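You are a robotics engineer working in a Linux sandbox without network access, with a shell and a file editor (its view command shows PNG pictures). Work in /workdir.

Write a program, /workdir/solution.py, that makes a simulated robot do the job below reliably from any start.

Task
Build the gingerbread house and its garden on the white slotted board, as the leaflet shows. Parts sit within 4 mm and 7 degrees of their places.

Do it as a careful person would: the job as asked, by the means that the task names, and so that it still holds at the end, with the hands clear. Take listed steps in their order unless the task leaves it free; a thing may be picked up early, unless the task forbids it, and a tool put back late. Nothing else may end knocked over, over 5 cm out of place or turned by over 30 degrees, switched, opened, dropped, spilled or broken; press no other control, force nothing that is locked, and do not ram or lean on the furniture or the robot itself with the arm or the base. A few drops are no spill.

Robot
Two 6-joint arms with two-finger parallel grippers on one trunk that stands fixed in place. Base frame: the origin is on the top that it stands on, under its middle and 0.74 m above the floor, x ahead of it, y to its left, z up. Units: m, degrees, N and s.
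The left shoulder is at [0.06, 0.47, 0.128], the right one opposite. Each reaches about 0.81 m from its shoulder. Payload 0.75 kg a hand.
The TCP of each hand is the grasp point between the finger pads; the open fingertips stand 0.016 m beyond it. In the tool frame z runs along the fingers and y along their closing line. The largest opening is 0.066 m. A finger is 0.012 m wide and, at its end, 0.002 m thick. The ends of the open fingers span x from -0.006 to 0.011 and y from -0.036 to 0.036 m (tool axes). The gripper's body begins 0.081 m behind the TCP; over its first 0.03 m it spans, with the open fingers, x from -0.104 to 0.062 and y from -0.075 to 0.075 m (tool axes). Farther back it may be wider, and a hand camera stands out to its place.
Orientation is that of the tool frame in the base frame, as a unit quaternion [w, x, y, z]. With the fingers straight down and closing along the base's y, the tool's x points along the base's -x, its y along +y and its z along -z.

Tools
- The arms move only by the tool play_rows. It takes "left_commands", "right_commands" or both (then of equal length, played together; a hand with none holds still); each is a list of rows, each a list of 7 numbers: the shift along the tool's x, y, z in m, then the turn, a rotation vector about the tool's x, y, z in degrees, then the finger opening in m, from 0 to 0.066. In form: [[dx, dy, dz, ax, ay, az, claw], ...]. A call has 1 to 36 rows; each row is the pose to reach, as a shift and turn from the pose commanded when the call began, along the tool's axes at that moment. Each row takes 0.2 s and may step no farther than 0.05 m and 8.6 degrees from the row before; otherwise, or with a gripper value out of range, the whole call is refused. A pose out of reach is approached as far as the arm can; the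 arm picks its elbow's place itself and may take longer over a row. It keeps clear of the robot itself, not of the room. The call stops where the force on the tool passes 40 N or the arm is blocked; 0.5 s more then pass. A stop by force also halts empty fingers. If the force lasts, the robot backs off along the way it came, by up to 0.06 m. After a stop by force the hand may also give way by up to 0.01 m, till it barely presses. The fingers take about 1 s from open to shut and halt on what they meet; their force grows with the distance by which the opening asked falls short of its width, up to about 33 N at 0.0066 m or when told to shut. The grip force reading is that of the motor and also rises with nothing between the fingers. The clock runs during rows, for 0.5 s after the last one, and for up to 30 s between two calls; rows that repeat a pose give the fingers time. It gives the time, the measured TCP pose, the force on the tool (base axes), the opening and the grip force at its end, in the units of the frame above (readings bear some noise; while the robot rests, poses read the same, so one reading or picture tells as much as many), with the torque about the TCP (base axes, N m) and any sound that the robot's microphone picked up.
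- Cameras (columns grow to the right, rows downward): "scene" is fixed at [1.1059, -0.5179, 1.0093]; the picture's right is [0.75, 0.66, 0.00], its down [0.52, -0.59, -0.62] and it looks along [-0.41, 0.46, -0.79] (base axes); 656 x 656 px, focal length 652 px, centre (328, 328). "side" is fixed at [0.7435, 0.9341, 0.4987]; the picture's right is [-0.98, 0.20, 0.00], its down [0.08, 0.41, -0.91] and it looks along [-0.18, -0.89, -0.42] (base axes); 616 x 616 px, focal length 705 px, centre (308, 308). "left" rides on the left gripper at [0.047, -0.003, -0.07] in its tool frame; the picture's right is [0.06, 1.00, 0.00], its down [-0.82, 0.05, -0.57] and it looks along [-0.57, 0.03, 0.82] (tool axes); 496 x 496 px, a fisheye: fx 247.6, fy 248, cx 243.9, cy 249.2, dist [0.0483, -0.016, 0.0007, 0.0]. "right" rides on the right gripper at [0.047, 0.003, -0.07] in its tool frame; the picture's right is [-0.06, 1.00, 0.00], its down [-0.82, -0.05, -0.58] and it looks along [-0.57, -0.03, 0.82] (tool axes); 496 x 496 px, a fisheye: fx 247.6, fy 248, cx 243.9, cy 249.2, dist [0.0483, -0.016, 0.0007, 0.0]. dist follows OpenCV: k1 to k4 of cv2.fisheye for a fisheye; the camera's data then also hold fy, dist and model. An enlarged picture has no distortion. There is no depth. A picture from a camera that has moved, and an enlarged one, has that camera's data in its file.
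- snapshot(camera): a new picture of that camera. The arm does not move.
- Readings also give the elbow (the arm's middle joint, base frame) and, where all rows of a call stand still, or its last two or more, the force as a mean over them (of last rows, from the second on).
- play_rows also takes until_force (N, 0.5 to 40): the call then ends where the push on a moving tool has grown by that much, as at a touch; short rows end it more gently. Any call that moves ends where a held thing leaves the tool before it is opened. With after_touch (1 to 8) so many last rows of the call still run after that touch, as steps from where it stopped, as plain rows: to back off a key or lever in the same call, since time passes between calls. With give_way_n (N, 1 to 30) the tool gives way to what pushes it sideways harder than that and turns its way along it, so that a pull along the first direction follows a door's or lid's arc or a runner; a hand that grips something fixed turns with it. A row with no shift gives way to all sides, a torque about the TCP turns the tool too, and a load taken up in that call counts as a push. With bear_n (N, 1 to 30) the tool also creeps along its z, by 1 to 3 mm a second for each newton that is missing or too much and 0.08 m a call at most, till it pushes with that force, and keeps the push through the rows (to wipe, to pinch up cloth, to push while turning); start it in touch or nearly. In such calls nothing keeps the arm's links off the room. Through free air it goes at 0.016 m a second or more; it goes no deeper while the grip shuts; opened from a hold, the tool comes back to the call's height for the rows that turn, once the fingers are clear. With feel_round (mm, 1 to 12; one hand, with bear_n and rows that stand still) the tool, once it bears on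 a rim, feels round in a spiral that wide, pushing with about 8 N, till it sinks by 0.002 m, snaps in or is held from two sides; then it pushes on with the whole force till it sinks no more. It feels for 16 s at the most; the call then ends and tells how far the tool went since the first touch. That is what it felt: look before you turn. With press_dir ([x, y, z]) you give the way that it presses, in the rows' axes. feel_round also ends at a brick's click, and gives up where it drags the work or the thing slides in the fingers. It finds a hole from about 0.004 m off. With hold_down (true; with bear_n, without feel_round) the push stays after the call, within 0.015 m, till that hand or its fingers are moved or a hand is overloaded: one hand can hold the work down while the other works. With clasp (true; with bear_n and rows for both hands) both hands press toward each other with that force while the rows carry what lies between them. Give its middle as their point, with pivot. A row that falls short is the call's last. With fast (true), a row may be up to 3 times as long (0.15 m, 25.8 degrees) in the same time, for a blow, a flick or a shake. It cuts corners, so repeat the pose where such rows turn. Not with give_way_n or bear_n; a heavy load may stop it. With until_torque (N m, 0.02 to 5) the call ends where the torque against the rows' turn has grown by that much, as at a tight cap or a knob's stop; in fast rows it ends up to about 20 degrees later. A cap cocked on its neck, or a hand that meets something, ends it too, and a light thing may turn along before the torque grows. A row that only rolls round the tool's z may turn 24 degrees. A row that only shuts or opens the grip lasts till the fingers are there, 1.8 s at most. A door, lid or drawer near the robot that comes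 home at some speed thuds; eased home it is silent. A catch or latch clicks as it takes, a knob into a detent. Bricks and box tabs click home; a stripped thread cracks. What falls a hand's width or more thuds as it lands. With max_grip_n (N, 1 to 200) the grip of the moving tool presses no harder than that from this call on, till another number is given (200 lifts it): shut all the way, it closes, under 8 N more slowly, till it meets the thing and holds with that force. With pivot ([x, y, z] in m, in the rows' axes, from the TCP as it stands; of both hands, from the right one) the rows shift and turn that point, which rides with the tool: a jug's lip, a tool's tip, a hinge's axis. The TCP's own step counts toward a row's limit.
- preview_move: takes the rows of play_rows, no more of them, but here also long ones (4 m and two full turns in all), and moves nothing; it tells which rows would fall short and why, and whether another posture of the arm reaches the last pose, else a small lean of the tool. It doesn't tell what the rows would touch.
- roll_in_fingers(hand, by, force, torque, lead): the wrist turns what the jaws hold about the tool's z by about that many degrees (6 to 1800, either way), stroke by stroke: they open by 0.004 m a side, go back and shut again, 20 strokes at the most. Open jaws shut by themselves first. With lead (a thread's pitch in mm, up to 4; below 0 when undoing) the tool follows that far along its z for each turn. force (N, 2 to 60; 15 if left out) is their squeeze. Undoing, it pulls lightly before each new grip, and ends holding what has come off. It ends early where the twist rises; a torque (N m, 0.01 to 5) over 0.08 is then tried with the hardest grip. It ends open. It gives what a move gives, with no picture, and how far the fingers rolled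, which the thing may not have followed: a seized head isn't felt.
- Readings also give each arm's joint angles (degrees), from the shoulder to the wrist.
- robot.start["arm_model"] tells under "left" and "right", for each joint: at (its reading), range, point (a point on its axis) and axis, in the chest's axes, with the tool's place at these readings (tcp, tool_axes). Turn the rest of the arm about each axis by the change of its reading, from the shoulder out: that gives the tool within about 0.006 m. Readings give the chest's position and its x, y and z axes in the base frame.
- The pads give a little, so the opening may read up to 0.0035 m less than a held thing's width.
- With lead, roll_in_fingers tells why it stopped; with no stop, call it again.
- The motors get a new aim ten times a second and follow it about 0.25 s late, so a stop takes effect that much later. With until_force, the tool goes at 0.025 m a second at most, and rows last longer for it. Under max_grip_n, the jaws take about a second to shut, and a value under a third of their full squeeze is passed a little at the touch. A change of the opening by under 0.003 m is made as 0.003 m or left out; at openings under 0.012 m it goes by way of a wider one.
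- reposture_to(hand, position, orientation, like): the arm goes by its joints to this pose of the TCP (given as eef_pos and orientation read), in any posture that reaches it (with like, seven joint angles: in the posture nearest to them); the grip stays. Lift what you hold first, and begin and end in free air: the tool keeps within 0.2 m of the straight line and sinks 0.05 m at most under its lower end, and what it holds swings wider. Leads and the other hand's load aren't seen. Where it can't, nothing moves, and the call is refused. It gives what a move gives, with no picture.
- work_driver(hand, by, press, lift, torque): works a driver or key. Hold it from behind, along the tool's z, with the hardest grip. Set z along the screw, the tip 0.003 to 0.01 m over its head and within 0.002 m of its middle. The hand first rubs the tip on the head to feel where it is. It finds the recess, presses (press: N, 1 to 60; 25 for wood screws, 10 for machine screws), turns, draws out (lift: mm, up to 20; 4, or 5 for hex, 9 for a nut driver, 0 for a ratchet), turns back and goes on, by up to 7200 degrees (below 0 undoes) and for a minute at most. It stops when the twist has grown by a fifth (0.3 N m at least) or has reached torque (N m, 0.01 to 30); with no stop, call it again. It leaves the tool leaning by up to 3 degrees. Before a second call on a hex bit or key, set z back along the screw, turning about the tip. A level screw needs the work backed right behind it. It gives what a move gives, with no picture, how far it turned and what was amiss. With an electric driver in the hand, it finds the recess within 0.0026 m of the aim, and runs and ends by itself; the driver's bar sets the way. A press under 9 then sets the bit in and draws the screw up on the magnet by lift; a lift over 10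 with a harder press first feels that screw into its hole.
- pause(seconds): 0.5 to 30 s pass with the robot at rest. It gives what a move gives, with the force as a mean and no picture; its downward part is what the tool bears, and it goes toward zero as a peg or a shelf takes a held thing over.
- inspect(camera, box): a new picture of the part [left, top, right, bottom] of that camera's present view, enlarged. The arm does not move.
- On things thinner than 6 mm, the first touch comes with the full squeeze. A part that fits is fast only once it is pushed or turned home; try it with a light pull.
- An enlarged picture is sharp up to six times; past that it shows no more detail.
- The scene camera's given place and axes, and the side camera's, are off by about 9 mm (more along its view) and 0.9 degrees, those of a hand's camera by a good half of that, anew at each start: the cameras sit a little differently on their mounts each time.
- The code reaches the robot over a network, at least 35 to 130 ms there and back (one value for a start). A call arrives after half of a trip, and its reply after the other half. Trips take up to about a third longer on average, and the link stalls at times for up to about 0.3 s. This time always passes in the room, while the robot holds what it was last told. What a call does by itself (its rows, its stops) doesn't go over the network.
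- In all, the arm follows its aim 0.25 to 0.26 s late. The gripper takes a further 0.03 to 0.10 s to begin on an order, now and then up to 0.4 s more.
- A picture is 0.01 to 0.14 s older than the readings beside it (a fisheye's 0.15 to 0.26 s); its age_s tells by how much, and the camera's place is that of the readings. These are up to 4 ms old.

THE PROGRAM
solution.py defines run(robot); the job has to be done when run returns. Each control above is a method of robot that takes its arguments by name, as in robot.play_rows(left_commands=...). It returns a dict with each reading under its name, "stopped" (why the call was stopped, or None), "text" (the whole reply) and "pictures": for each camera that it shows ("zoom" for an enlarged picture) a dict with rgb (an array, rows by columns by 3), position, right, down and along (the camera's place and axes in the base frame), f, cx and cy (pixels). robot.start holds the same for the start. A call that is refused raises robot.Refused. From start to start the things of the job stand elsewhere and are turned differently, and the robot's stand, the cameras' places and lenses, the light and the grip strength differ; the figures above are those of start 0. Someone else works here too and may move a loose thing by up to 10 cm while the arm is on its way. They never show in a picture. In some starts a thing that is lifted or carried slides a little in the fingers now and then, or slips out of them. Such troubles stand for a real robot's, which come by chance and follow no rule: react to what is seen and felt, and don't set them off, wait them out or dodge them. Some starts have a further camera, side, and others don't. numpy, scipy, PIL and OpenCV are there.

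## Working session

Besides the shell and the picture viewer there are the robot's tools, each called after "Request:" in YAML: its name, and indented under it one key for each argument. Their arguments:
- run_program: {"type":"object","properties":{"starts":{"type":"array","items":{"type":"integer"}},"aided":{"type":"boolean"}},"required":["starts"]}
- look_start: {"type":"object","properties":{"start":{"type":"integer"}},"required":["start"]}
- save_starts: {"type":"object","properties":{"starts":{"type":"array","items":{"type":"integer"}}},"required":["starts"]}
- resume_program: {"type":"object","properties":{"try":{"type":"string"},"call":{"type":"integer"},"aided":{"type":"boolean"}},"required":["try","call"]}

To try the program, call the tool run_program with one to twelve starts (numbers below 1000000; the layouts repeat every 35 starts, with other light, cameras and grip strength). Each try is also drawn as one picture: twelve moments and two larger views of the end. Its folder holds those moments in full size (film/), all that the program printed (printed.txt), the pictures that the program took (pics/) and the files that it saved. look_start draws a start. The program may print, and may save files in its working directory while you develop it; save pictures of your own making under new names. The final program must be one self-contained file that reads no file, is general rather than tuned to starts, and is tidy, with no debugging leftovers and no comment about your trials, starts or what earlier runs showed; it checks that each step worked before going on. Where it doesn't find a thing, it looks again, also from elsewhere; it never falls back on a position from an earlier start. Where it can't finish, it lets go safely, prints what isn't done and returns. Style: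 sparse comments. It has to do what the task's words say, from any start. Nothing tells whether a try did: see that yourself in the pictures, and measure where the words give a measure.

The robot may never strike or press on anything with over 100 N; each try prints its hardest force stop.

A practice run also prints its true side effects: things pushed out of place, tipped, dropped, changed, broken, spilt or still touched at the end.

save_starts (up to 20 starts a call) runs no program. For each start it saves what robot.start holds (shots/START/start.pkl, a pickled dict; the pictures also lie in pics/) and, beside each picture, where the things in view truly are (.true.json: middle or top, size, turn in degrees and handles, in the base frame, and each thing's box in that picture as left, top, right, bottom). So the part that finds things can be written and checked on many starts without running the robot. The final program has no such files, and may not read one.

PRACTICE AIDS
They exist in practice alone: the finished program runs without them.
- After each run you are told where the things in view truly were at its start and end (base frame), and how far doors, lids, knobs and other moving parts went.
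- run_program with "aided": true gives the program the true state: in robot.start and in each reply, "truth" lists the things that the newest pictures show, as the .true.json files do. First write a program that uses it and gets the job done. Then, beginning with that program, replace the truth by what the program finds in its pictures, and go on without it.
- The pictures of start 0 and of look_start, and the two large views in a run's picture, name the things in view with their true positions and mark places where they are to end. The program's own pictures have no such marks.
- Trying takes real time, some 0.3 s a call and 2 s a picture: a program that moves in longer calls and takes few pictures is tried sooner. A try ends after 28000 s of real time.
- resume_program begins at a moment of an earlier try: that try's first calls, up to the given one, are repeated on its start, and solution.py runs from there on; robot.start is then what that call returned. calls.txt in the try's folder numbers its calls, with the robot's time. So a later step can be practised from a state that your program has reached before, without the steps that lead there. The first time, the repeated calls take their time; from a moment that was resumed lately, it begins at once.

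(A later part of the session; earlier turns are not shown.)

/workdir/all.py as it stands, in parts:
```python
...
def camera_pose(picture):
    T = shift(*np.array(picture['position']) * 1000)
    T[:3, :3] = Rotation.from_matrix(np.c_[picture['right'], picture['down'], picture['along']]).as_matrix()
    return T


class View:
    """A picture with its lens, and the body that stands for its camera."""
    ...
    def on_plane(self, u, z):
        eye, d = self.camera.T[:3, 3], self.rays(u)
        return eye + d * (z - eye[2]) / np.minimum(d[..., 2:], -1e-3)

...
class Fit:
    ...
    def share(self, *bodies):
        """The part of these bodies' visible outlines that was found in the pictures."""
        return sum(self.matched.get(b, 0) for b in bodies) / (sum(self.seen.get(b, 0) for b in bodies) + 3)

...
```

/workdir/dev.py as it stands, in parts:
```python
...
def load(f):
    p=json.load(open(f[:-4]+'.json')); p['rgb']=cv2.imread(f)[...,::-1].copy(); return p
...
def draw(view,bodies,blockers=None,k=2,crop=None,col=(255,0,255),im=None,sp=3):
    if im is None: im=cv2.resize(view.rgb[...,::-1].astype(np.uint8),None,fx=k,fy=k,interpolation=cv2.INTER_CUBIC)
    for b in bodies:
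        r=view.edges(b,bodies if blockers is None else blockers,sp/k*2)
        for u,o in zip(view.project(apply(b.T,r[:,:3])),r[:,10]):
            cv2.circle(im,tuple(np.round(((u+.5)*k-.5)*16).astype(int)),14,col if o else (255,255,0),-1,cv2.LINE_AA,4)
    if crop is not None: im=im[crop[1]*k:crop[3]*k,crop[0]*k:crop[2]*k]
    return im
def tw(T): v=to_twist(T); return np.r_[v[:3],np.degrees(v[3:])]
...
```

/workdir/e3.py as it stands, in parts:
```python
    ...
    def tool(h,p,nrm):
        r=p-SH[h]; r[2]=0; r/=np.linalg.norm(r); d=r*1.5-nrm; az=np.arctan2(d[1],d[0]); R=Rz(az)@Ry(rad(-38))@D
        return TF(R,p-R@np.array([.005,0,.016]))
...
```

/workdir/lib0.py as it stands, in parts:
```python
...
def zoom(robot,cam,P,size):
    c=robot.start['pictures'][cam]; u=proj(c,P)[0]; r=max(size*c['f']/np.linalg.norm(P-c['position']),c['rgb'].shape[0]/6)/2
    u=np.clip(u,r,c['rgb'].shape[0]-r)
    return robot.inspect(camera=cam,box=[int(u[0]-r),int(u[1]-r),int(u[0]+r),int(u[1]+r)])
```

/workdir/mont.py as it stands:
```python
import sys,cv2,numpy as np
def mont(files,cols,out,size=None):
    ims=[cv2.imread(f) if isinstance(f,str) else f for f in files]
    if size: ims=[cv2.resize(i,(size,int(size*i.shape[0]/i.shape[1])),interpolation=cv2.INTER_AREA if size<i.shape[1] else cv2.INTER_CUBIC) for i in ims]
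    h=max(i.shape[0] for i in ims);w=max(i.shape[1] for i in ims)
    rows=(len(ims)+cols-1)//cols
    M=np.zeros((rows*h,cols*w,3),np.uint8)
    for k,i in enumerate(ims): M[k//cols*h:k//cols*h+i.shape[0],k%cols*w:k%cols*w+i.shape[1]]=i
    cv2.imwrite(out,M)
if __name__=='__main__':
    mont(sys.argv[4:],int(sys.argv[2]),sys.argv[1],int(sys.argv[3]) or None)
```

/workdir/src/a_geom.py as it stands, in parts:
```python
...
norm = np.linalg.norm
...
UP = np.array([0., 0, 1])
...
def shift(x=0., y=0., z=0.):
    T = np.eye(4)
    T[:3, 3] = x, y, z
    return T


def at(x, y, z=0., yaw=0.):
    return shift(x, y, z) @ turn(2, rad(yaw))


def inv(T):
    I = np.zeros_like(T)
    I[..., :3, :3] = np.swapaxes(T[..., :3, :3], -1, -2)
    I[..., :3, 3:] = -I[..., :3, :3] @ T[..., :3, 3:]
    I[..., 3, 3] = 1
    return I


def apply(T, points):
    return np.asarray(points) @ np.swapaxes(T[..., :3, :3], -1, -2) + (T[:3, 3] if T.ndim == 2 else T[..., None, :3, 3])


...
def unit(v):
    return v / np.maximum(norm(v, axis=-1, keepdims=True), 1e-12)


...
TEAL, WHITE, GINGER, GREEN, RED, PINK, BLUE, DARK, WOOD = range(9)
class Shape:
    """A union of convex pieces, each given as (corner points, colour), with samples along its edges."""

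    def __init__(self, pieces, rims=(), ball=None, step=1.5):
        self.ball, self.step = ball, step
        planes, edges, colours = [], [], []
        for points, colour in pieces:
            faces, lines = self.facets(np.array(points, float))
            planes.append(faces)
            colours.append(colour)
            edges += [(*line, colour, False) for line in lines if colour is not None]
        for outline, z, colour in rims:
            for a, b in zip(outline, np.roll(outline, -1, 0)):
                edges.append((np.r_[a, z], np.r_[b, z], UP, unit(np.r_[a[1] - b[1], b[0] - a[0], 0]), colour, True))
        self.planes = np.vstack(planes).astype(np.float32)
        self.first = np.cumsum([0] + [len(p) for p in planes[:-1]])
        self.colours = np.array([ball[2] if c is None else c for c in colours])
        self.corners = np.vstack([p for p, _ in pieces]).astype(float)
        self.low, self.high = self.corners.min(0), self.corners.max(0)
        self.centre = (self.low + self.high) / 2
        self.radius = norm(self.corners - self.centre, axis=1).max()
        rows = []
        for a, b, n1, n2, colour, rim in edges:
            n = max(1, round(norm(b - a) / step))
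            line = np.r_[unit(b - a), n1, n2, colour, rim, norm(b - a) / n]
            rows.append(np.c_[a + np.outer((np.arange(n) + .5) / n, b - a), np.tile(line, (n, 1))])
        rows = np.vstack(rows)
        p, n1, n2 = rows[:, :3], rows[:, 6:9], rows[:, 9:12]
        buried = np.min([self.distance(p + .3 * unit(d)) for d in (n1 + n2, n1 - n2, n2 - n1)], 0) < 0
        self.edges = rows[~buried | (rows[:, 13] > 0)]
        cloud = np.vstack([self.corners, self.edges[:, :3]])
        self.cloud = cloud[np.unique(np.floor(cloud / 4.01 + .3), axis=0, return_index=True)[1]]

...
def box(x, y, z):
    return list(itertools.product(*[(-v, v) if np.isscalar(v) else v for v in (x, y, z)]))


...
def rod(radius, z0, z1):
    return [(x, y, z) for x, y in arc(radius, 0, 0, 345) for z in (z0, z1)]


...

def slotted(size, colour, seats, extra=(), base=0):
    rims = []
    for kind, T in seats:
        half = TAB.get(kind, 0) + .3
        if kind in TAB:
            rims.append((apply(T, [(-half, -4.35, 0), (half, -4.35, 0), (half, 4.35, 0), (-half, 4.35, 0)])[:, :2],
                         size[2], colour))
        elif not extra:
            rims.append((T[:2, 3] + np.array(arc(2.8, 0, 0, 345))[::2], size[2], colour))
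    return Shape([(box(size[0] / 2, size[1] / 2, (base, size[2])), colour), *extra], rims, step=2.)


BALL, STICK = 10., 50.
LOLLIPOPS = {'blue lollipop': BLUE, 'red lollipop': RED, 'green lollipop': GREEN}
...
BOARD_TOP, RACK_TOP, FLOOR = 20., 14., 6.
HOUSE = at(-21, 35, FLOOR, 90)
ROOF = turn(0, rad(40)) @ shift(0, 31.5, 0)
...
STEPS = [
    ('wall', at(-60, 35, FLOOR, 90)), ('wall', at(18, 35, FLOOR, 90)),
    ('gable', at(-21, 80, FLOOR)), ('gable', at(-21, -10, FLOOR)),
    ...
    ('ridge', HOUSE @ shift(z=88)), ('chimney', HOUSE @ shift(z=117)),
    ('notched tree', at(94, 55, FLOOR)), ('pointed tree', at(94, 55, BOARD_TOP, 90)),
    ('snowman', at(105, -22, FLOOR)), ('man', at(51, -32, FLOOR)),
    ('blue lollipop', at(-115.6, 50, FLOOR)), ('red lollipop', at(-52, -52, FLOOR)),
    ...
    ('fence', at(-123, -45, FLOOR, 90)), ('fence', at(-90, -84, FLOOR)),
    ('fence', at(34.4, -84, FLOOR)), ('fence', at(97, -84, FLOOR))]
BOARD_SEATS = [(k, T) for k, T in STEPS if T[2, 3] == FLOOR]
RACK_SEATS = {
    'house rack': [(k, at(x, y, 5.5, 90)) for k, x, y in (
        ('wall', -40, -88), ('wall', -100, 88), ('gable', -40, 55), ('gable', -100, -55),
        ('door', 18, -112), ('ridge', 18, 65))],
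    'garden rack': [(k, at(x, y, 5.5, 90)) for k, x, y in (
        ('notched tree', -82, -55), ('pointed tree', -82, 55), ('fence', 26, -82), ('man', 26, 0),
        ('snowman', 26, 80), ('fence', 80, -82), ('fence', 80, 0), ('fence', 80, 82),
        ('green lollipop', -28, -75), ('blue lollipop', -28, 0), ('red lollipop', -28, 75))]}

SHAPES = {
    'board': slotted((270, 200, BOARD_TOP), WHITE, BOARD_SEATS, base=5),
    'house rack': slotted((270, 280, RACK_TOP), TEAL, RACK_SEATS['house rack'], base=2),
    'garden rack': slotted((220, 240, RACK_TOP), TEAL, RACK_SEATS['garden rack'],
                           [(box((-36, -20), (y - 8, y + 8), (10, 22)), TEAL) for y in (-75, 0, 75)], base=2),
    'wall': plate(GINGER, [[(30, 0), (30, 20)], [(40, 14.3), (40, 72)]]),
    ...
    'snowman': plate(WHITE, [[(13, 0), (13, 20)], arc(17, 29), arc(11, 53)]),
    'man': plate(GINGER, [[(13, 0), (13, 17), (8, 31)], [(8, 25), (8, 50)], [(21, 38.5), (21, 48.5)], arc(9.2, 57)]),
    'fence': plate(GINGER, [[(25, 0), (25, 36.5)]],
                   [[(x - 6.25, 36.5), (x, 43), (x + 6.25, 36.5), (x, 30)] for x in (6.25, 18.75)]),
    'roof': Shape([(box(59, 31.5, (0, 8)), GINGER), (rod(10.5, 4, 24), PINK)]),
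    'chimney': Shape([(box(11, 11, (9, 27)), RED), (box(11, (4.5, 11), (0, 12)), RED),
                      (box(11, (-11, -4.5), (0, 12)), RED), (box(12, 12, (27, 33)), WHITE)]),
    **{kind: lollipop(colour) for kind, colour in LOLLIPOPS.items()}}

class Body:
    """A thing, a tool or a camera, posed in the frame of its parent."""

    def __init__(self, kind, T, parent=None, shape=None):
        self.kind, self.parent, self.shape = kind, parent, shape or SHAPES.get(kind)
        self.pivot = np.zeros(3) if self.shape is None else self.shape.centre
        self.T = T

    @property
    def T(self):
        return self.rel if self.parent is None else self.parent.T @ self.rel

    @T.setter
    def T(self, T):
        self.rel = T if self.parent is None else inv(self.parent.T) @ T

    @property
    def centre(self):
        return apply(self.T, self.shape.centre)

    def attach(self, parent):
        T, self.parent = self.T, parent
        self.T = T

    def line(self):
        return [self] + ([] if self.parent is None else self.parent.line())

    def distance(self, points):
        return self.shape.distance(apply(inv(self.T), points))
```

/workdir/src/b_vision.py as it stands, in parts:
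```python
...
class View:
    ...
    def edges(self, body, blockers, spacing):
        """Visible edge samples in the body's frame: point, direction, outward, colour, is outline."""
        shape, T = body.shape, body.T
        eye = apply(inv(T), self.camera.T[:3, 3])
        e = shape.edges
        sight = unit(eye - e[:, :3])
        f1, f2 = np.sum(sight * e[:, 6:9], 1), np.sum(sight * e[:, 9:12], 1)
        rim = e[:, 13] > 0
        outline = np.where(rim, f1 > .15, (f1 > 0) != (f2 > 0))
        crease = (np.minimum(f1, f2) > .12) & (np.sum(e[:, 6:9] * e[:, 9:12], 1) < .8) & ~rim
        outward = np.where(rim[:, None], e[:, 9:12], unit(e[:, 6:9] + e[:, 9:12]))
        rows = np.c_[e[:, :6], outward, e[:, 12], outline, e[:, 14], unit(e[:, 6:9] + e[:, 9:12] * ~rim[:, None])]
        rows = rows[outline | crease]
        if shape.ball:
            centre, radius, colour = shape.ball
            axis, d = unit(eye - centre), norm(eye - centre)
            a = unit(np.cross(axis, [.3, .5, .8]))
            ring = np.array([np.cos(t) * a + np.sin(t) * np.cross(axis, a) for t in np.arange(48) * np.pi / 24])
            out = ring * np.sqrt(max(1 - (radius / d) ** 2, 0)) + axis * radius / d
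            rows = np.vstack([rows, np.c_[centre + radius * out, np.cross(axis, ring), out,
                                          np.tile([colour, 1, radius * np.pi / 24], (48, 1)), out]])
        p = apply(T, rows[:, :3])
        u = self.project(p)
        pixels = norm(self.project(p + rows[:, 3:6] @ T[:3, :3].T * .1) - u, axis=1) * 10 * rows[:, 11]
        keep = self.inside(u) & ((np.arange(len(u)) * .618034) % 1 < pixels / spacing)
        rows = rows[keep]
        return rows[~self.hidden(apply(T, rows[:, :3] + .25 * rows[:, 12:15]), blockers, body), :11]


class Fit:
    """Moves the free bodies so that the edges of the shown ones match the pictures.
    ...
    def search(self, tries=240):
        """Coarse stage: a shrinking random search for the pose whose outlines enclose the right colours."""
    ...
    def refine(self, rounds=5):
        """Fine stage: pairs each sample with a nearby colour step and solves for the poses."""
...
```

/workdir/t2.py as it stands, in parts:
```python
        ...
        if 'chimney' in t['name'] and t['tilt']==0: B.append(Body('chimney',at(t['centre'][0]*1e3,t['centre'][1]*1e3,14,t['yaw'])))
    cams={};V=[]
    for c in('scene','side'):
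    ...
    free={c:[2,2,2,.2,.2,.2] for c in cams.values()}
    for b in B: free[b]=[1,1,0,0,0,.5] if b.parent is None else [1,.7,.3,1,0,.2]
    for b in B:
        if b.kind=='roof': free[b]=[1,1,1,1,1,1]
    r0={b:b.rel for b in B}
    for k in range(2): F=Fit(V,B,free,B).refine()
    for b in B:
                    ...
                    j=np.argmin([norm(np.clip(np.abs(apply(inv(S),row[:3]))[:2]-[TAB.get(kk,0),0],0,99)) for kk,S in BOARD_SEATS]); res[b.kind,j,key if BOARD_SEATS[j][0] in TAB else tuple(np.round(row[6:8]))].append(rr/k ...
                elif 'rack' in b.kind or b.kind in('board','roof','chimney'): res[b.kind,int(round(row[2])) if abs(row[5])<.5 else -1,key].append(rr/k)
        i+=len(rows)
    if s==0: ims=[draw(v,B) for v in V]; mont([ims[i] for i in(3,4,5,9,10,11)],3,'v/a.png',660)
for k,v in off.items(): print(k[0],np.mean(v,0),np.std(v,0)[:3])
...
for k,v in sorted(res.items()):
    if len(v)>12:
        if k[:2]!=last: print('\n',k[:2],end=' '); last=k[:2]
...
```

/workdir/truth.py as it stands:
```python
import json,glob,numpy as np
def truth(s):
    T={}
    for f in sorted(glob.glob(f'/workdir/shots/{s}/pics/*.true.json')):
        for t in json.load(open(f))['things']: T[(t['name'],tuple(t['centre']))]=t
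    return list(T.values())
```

View /workdir/v/a.png

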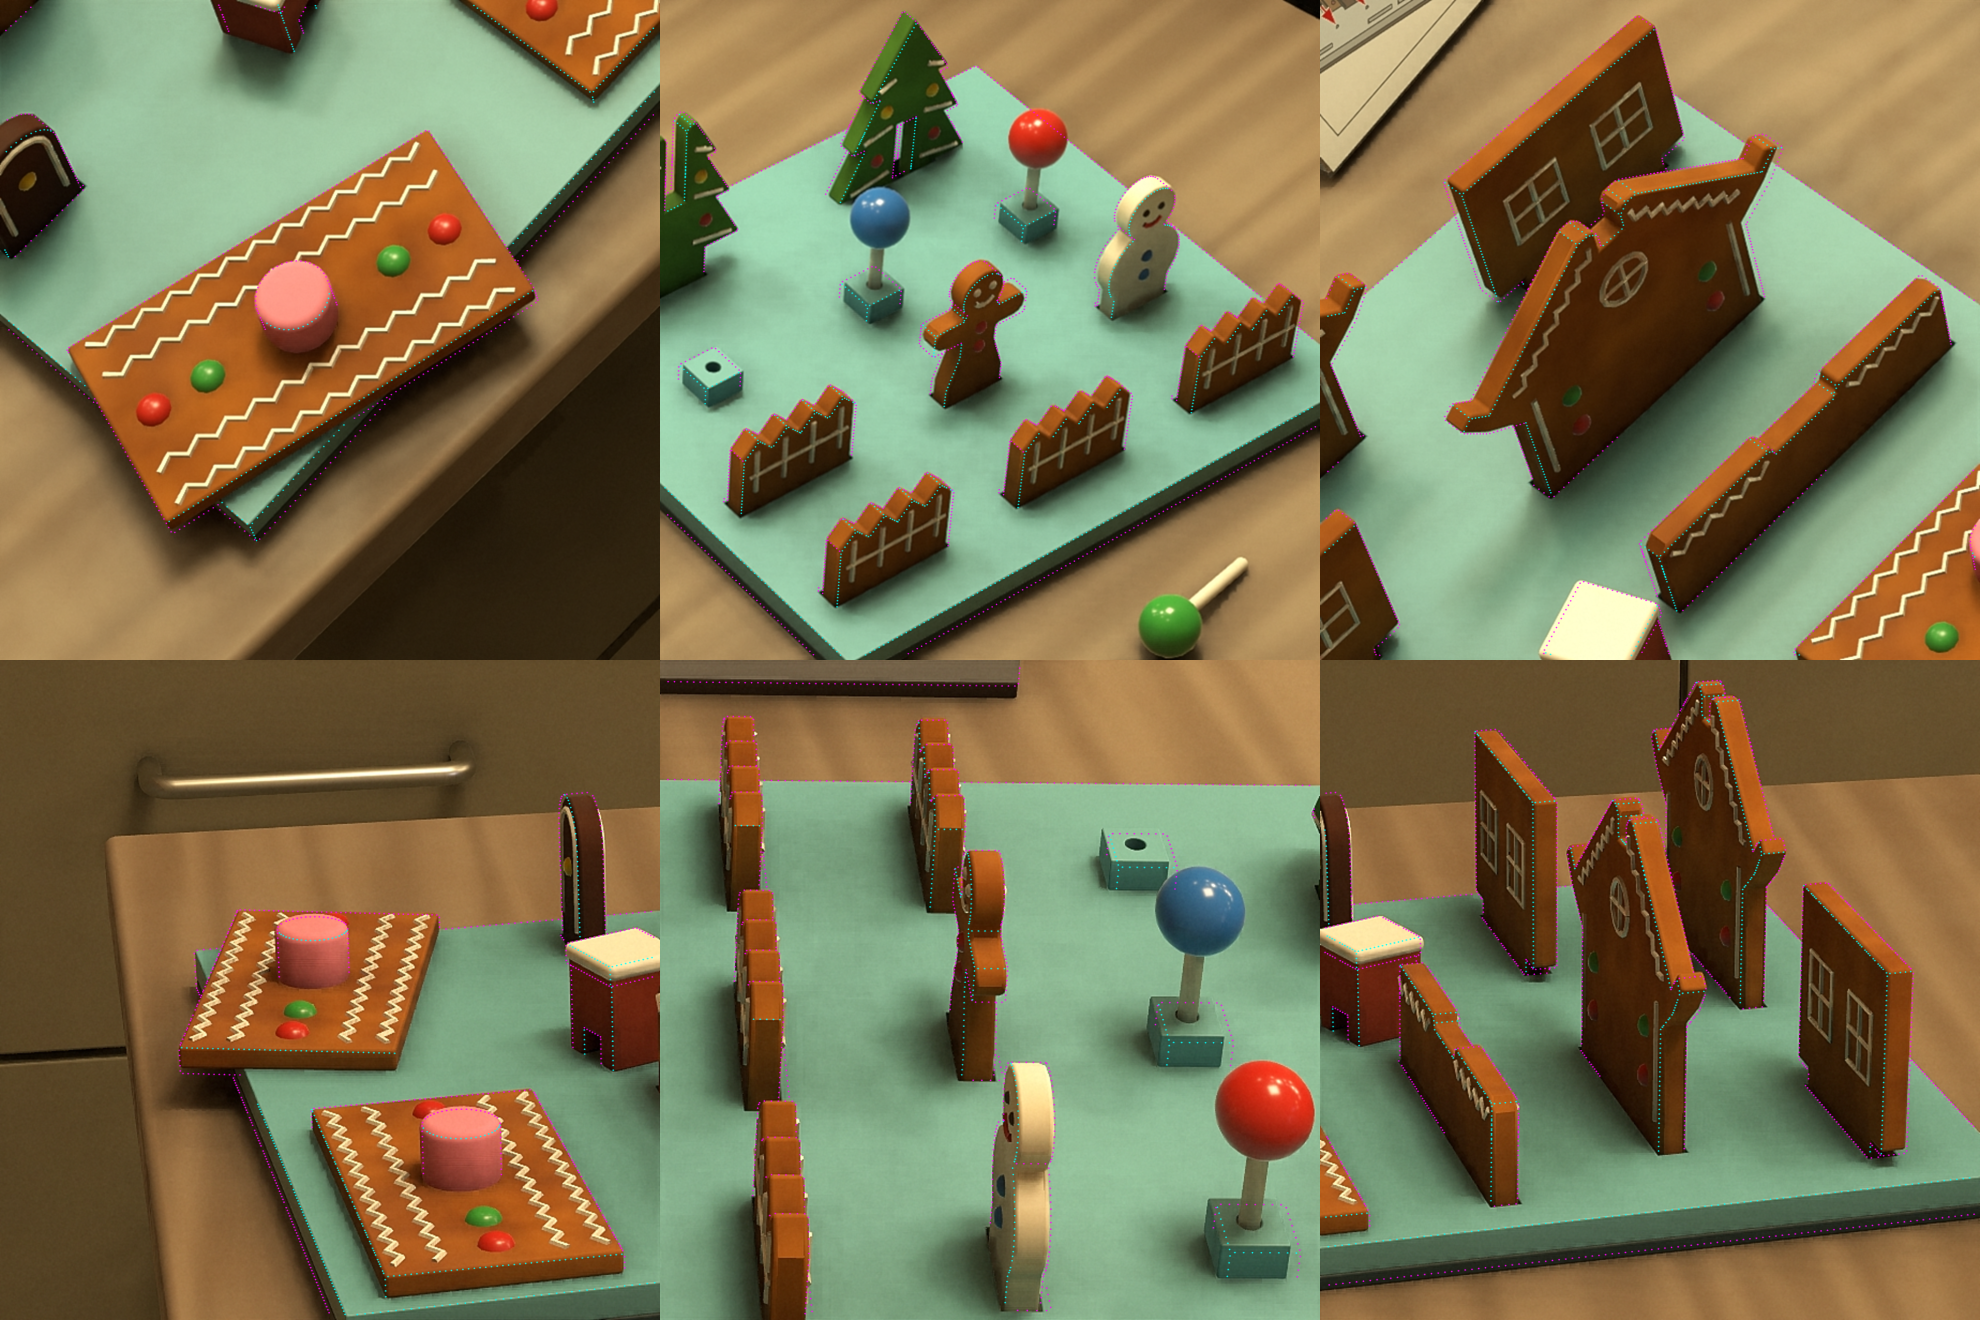

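```bash
cd /workdir && python3 - <<'E'
import re
s=open('src/a_geom.py').read()
s=s.replace("at(-21, 35, FLOOR, 90)","at(-20, 35, FLOOR, 90)").replace("at(-60, 35,","at(-59, 35,").replace("at(18, 35,","at(19, 35,").replace("at(-21, ","at(-20, ")
s=s.replace("at(94, 55","at(95, 55").replace("at(105, -22","at(106, -22").replace("at(51, -32","at(52, -32").replace("-115.6","-115").replace("at(9.3,","at(10,").replace("at(34.4,","at(35,").replace("at(97,","at(98,")
s=s.replace("at(x, y, 5.5, 90)","at(x, y, 5, 90)").replace("-82, -55)","-80, -55)").replace("-82, 55)","-80, 55)").replace(", 26, ",", 28, ").replace("('fence', 80,","('fence', 82,").replace("lollipop', -28,","lollipop', -26,")
s=s.replace("box((-36, -20), (y - 8, y + 8), (10, 22))","box((-34, -18), (y - 8, y + 8), (10, 22))")
s=s.replace(", base=2)",")").replace(", base=5)",")").replace("extra=(), base=0)","extra=())").replace("(base, size[2])","(5, size[2])").replace("4.35","4.3").replace("rims, step=2.)","rims, step=2., bevel=0.)")
s=s.replace("(box(59, 31.5, (0, 8)), GINGER), (rod(10.5, 4, 24), PINK)","(box(59, 31.5, (0, 6)), GINGER), (rod(11, 4, 24), PINK)")
s=s.replace("[(21, 38.5), (21, 48.5)]","[(8, 37.5), (19, 40), (21, 44), (19.5, 48), (8, 48.5)]")
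s=s.replace("ball=None, step=1.5):\n        self.ball, self.step = ball, step","ball=None, step=1.5, bevel=1.):\n        self.ball, self.bevel = ball, bevel")
s=s.replace('''class Body:
''','''def section(x0, x1, y0, y1, z):
    return box((x0, x1), (y0, y1), (z,))


# The gripper in its tool frame; the finger is the one on the +y side, shut.
FINGER_TIP = section(0, 9.5, 0, 1.5, 16) + section(-13.7, 21.7, 4.8, 22, -30)
FINGER_ROOT = section(-13.7, 21.7, 4.8, 22, -30) + section(-18, 30, 6.4, 26, -45) + section(-21.5, 30, 7.7, 26, -58) \\
    + section(-14, 24, 8, 26, -78)
FINGERS = [Shape([(np.array(p) * [1, side, 1], DARK) for p in (FINGER_TIP, FINGER_ROOT)], bevel=0.) for side in (1, -1)]
PALM = [box((-14, 26), 75, (-105, -73)), box((-28, 37), 27, (-215, -88)), box((-104, -50), 24, (-140, -92)),
        box((-50, -28), 15, (-135, -110))]
CAMERA_CASE = box((46, 66), 8, (-88, -66))


class Body:
''')
open('src/a_geom.py','w').write(s)
s=open('src/b_vision.py').read()
s=s.replace('''        rows = np.c_[e[:, :6], outward,''','''        across = unit(np.cross(e[:, 3:6], sight))
        across *= np.sign(np.sum(across * outward, 1))[:, None]
        rounding = across - (e[:, 6:9] + e[:, 9:12]) / (1 + np.sum(e[:, 6:9] * e[:, 9:12], 1))[:, None]
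        rows = np.c_[e[:, :3] + shape.bevel * rounding * outline[:, None], e[:, 3:6], outward,''')
s=s.replace("unit(e[:, 6:9] + e[:, 9:12] * ~rim[:, None])]","\n                     unit(e[:, 6:9] + e[:, 9:12] * ~rim[:, None]) * (.25 + shape.bevel * outline[:, None])]").replace("e[:, 14], \n","e[:, 14],\n")
s=s.replace("(48, 1)), out]])","(48, 1)), out * .5]])").replace("rows[:, :3] + .25 * rows[:, 12:15]","rows[:, :3] + rows[:, 12:15]")
open('src/b_vision.py','w').write(s)
s=open('t2.py').read()
s=s.replace("    cams={};V=[]","""    r=[b for b in B if b.kind=='garden rack'][0]
    if s in (0,): B+=[Body(k,r.T@S,r) for k,S in RACK_SEATS['garden rack'] if k in('red lollipop','blue lollipop')]
    cams={};V=[]""").replace("        if b.kind=='roof': free[b]=[1,1,1,1,1,1]","        if b.kind=='roof': free[b]=[1,1,1,1,1,1]\n        if 'lolli' in b.kind: free[b]=[1,1,6,1,1,0]")
s=s.replace("for k in range(2): F=","for b in B:\n        if 'lolli' in b.kind: Fit(V,[b],{b:free[b]},B).search().refine()\n    for k in range(2): F=").replace("    if s==0: ims","    pickle.dump([(b.kind,b.T) for b in B],open(f'world{s}.pkl','wb'))\n    if s==0: ims").replace("elif 'rack' in b.kind","elif 'lolli' in b.kind: res['lolli',int(row[9]),(0,)].append(rr/k)\n                elif 'rack' in b.kind").replace("if len(v)>12:","if len(v)>12 and abs(np.median(v))>.25 or k[0]=='lolli':")
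open('t2.py','w').write(s)
E
python3 t2.py
```

```text
roof [ 664.08 -349.38   14.61]
roof [ 637.64 -187.92   14.6 ]
roof [ 635.04 -414.04   14.49]
roof [ 626.55 -256.01   14.74]
roof [ 648.17 -156.56   13.83]
roof [ 652.8  -352.79   14.83]
roof [ 644.41 -168.77   13.24]
wall [-40.54 -88.14   4.98   0.27  -0.     0.01] [0.19 0.24 0.06]
wall [-100.55   88.03    4.89    0.27   -0.      0.05] [0.16 0.18 0.09]
gable [-40.2   54.86   4.65   0.05  -0.     0.05] [0.29 0.26 0.05]
gable [-100.42  -55.28    4.49    0.1     0.     -0.08] [0.36 0.08 0.17]
door [  17.94 -112.22    4.8    -0.05    0.     -0.08] [0.52 0.19 0.13]
ridge [17.81 65.12  4.61 -0.12 -0.    0.05] [0.3  0.12 0.19]
notched tree [-80.   -54.77   5.21  -0.03  -0.     0.1 ] [0.06 0.38 0.16]
pointed tree [-79.98  55.09   5.52  -0.01  -0.     0.15] [0.12 0.1  0.1 ]
fence [ 28.13 -81.84   4.67   0.05  -0.     0.03] [0.03 0.24 0.23]
man [28.17  0.27  4.72 -0.09 -0.    0.18] [0.05 0.44 0.18]
snowman [28.12 80.24  5.5  -0.12 -0.   -0.04] [0.1  0.24 0.06]
fence [ 82.46 -81.99   4.73  -0.35  -0.     0.09] [0.24 0.33 0.24]
fence [82.41  0.03  4.83 -0.33 -0.   -0.05] [0.46 0.18 0.23]
fence [82.4  82.19  4.7  -0.23 -0.   -0.08] [0.45 0.32 0.1 ]
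blue lollipop [-25.72  -0.21   7.32  -0.23   0.7   -0.  ] [0. 0. 0.]
red lollipop [-25.91  75.23   7.     0.19  -0.33  -0.  ] [0. 0. 0.]

 ('board', 5) [-0.7, 0.0, -0.7] -0.73; [0.0, -0.7, -0.7] -0.36; [0.0, 0.7, -0.7] -0.86; [0.7, 0.0, -0.7] -0.26; 
 ('chimney', -1) [0.7, -0.7, 0.0] 0.69; [0.7, 0.7, 0.0] 0.60; 
 ('chimney', 27) [-0.7, 0.0, -0.7] -0.82; [0.0, -0.7, -0.7] -0.89; [0.7, 0.0, -0.7] -0.89; 
 ('chimney', 28) [-0.7, 0.0, -0.7] -0.26; 
 ('chimney', 32) [0.7, 0.0, 0.7] 1.29; 
 ('chimney', 33) [-0.7, 0.0, 0.7] 1.08; 
 ('garden rack', -1) [-0.7, -0.7, 0.0] -0.36; [-0.7, 0.7, 0.0] -0.30; 
 ('garden rack', 14) [-1.0, 0.0, 0.0] -0.37; [1.0, 0.0, 0.0] -0.38; 
 ('garden rack', 22) [0.0, -0.7, 0.7] 0.36; [0.0, 0.7, 0.7] 0.52; 
 ('lolli', 1) [0.0] -0.08; 
 ('lolli', 4) [0.0] 0.46; 
 ('lolli', 6) [0.0] 0.40; 
 ('roof', 0) [0.0, -0.7, -0.7] 0.45; [0.7, 0.0, -0.7] 0.25; 
 ('roof', 23) [-0.4, 0.6, 0.7] -0.48; 
 ('roof', 24) [-0.7, -0.3, 0.7] -0.99; [-0.7, -0.1, 0.7] -0.97; [-0.7, 0.1, 0.7] -0.92; [-0.7, 0.3, 0.7] -1.05; [-0.6, -0.4, 0.7] -0.68; [-0.4, -0.6, 0.7] -0.34; [-0.3, -0.7, 0.7] -0.42; [-0.1, -0.7, 0.7] -0.39; [0.3, -0.7, 0.7] -0.38; 
```

View /workdir/v/a.png

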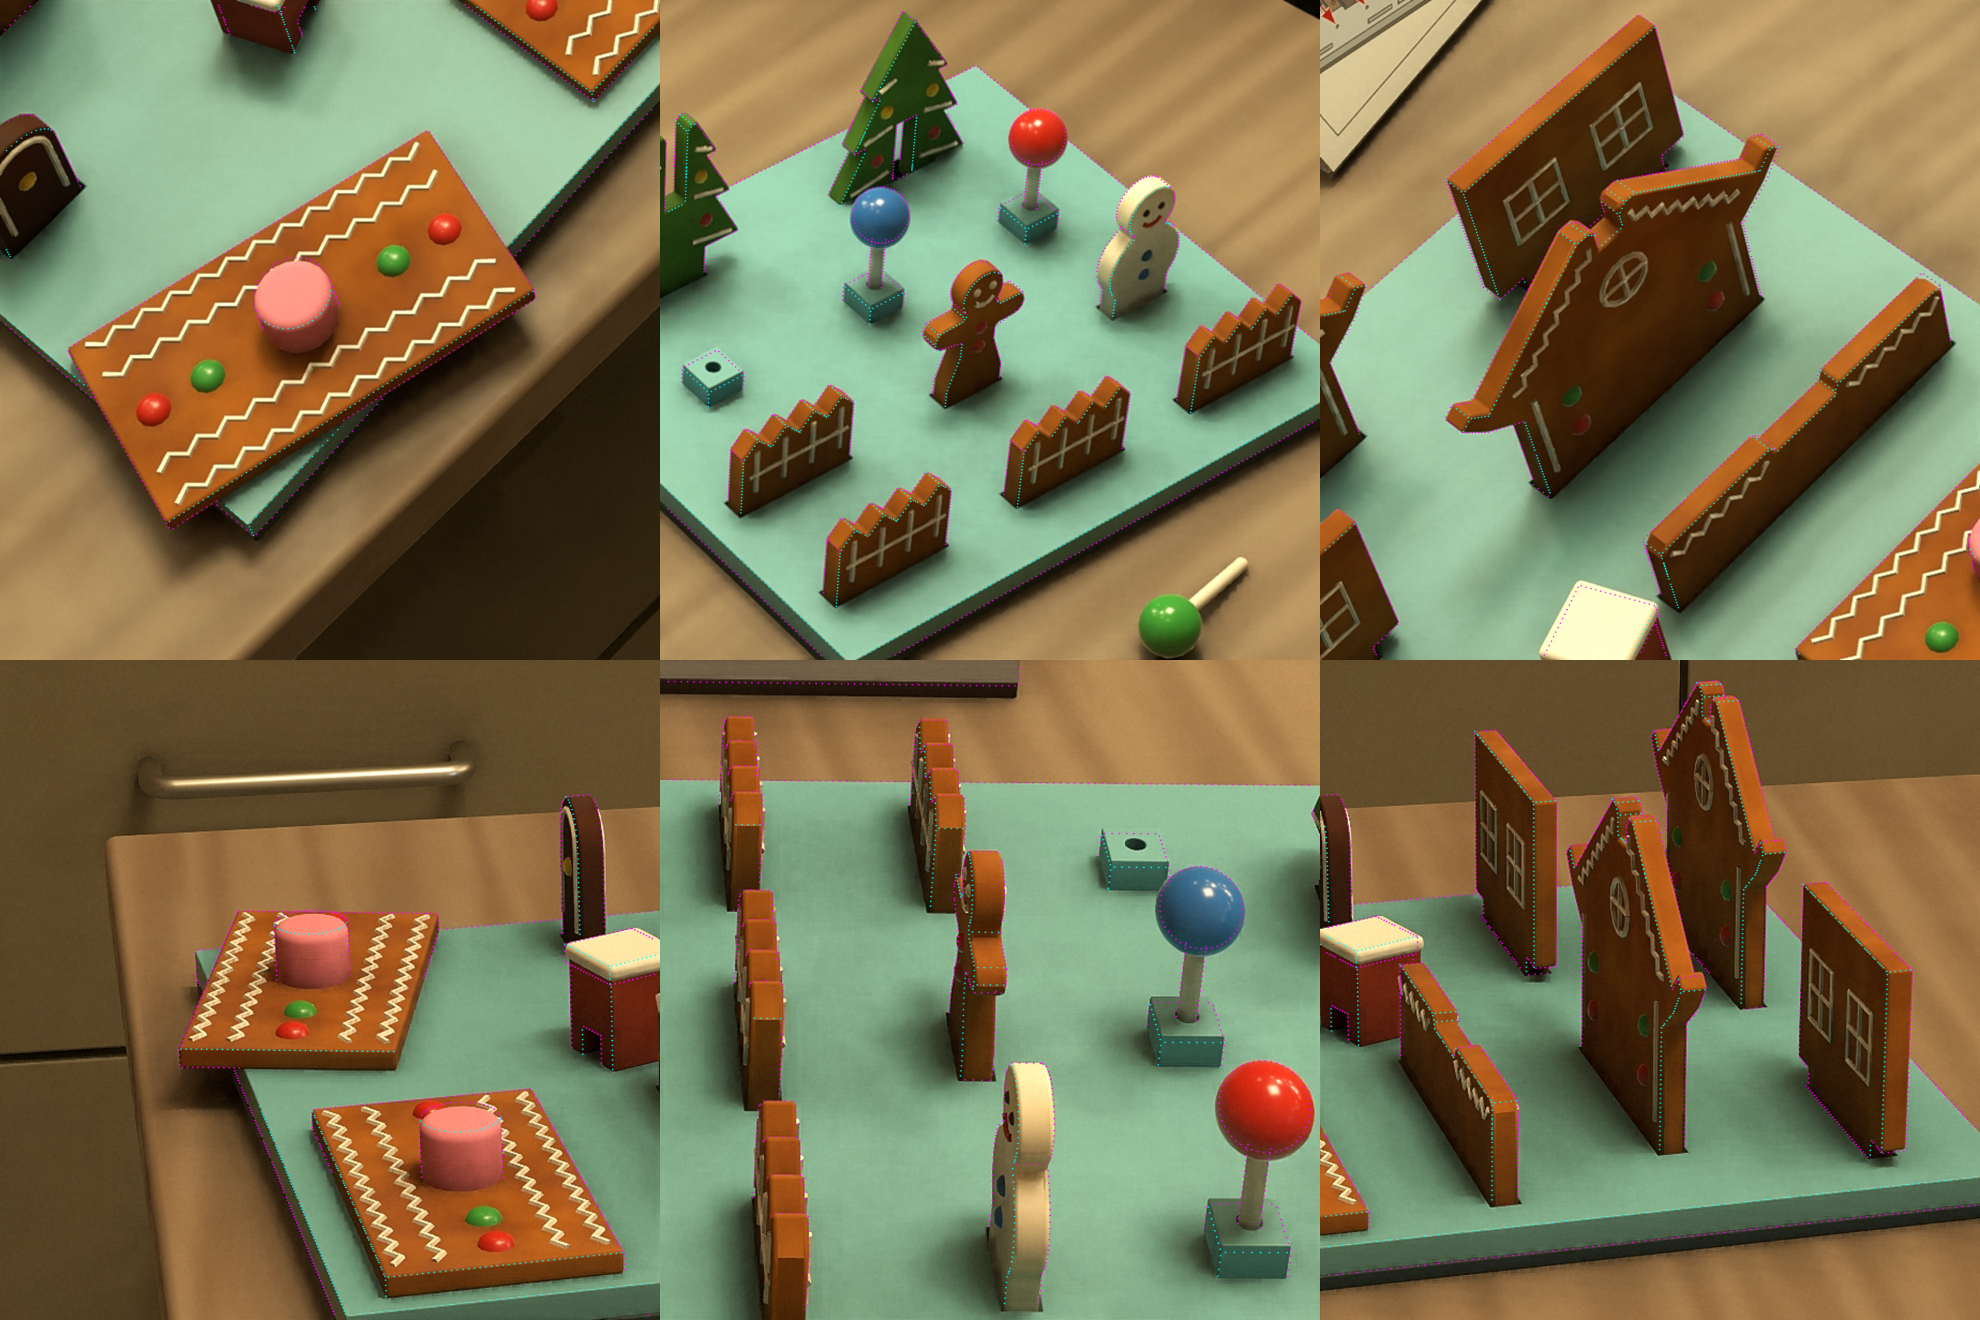

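```bash
cd /workdir && sed -i 's/BALL, STICK = 10., 50./BALL, STICK = 11., 53./; s/rod(11, 4, 24)/rod(11, 4, 23.4)/; s/box(11, 11, (9, 27))/box(11, 11, (9, 28))/; s/box(12, 12, (27, 33))/box(12, 12, (28, 33))/; s/(5, size\[2\])/(5.5, size[2])/' src/a_geom.py && cat > t3.py <<'E'
from dev import *
B=[Body(k,T) for k,T in pickle.load(open('world0.pkl','rb'))]; S=[b for b in B if 'lolli' not in b.kind]
cams={};V=[]
for c in('scene','side'):
    p=load(f'runs/011_start0/pics/000_{c}.png'); cams[c]=Body('cam',camera_pose(p)); Fit([View(p,cams[c])],S,{cams[c]:[6,6,9,.7,.7,.7]},B).search().refine()
for i,f in enumerate(sorted(glob.glob(f'runs/011_start0/pics/*zoom.png'))): V.append(View(load(f),cams['scene' if i<6 else 'side']))
V.append(View(load('geo3/007_zoom.png'),cams['scene']))
Fit(V,S,{c:[2,2,2,.2,.2,.2] for c in cams.values()},B).refine()
v=V[-1]; a=v.on_plane(np.array([242,262])*656/480,11); b=v.on_plane(np.array([298,215])*656/480,2.5); print(a,b,norm(a-b))
z=unit(a-b); x=unit(np.cross(UP,z)); T=shift(*(a-53*z)); T[:3,:3]=np.c_[x,np.cross(z,x),z]
L=Body('green lollipop',T); B.append(L)
for l in B:
    if 'lolli' in l.kind: F=Fit(V,[l],{l:[2,2,3,3,3,0]},B).search().refine(); print(l.kind,l.T[:3,3],apply(l.T,[0,0,STICK]),F.share(l))
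ims=[draw(V[-1],B,k=3,crop=(270,230,470,430)),draw(V[5+3],B,k=2,crop=(0,250,300,550)),draw(V[5],B,k=3,crop=(190,140,390,340))]
# hand camera
tr,data=pickle.load(open('runs/011_start0/data.pkl','rb'))
def rpose(r,h):
    q=r[h+'_orientation']; T=shift(*np.array(r[h+'_eef_pos'])*1e3); T[:3,:3]=Rotation.from_quat([*q[1:],q[0]]).as_matrix(); return T
for h in('left','right'):
    M=np.mean([inv(rpose(d['r'],h))@camera_pose(d['pic']) for d in data if d['h']==h],0); print(h,M.round(4).tolist(),tw(M))
for d in [data[i] for i in (0,1,12,17,18,28)]:
    h=d['h']; tool=Body('tool',rpose(d['r'],h)); cam=Body('cam',camera_pose(d['pic']),tool); g=d['r'][h+'_grip_width']*1e3
    fg=[Body('finger',tool.T@shift(y=s*g/2),tool,sh) for s,sh in zip((1,-1),FINGERS)]
    v=View(d['pic'],cam); t=time.time(); T0=tool.T
    F=Fit([v],S,{tool:[8,8,8,3,3,3]},B+fg).search().refine(); print(h,g,tw(inv(T0)@tool.T),round(F.share(*S),2),round(time.time()-t,2))
    ims.append(draw(v,B+fg))
mont(ims,3,'v/a.png',660)
E
python3 t3.py
```

```text
[644.09 315.71  11.  ] [641.47 366.5    2.5 ] 51.562125495960125
blue lollipop [466.17 370.59   3.4 ] [466.09 370.83  56.4 ] 0.8588235294117647
red lollipop [481.45 444.43   2.67] [481.31 444.07  55.67] 0.8286852589641435
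green lollipop [639.35 368.14  -0.14] [644.24 316.48  10.62] 0.8372781065088757
left [[0.059, -0.8167, -0.5741, 47.3082], [0.9983, 0.0487, 0.0333, -2.408], [0.0008, -0.5751, 0.8181, -70.2749], [0.0, 0.0, 0.0, 1.0]] [ 47.31  -2.41 -70.27 -28.04 -26.5   83.66]
right [[-0.0609, -0.8165, -0.5742, 46.6023], [0.9981, -0.0494, -0.0355, 2.6428], [0.0006, -0.5753, 0.8179, -70.2948], [0.0, 0.0, 0.0, 1.0]] [ 46.6    2.64 -70.29 -26.85 -28.59  90.25]
left 12.4 [  5.26   0.14 -10.27   0.81  -1.67   2.94] 0.87 0.33
left 66.0 [  4.05  -1.5  -13.45   2.21   0.1    2.98] 0.93 0.29
left 12.8 [ 5.72  3.13 -9.21 -1.1   1.77  3.  ] 0.99 0.21
right 0.0 [ 0.45  1.96 -0.71 -0.67 -2.98 -1.6 ] 0.89 0.28
right 12.1 [ 1.26  0.47  2.7   3.2  -2.12 -0.71] 0.84 0.27
right 11.6 [ 0.87  5.06 -0.3   1.   -2.77 -1.31] 0.93 0.23
```

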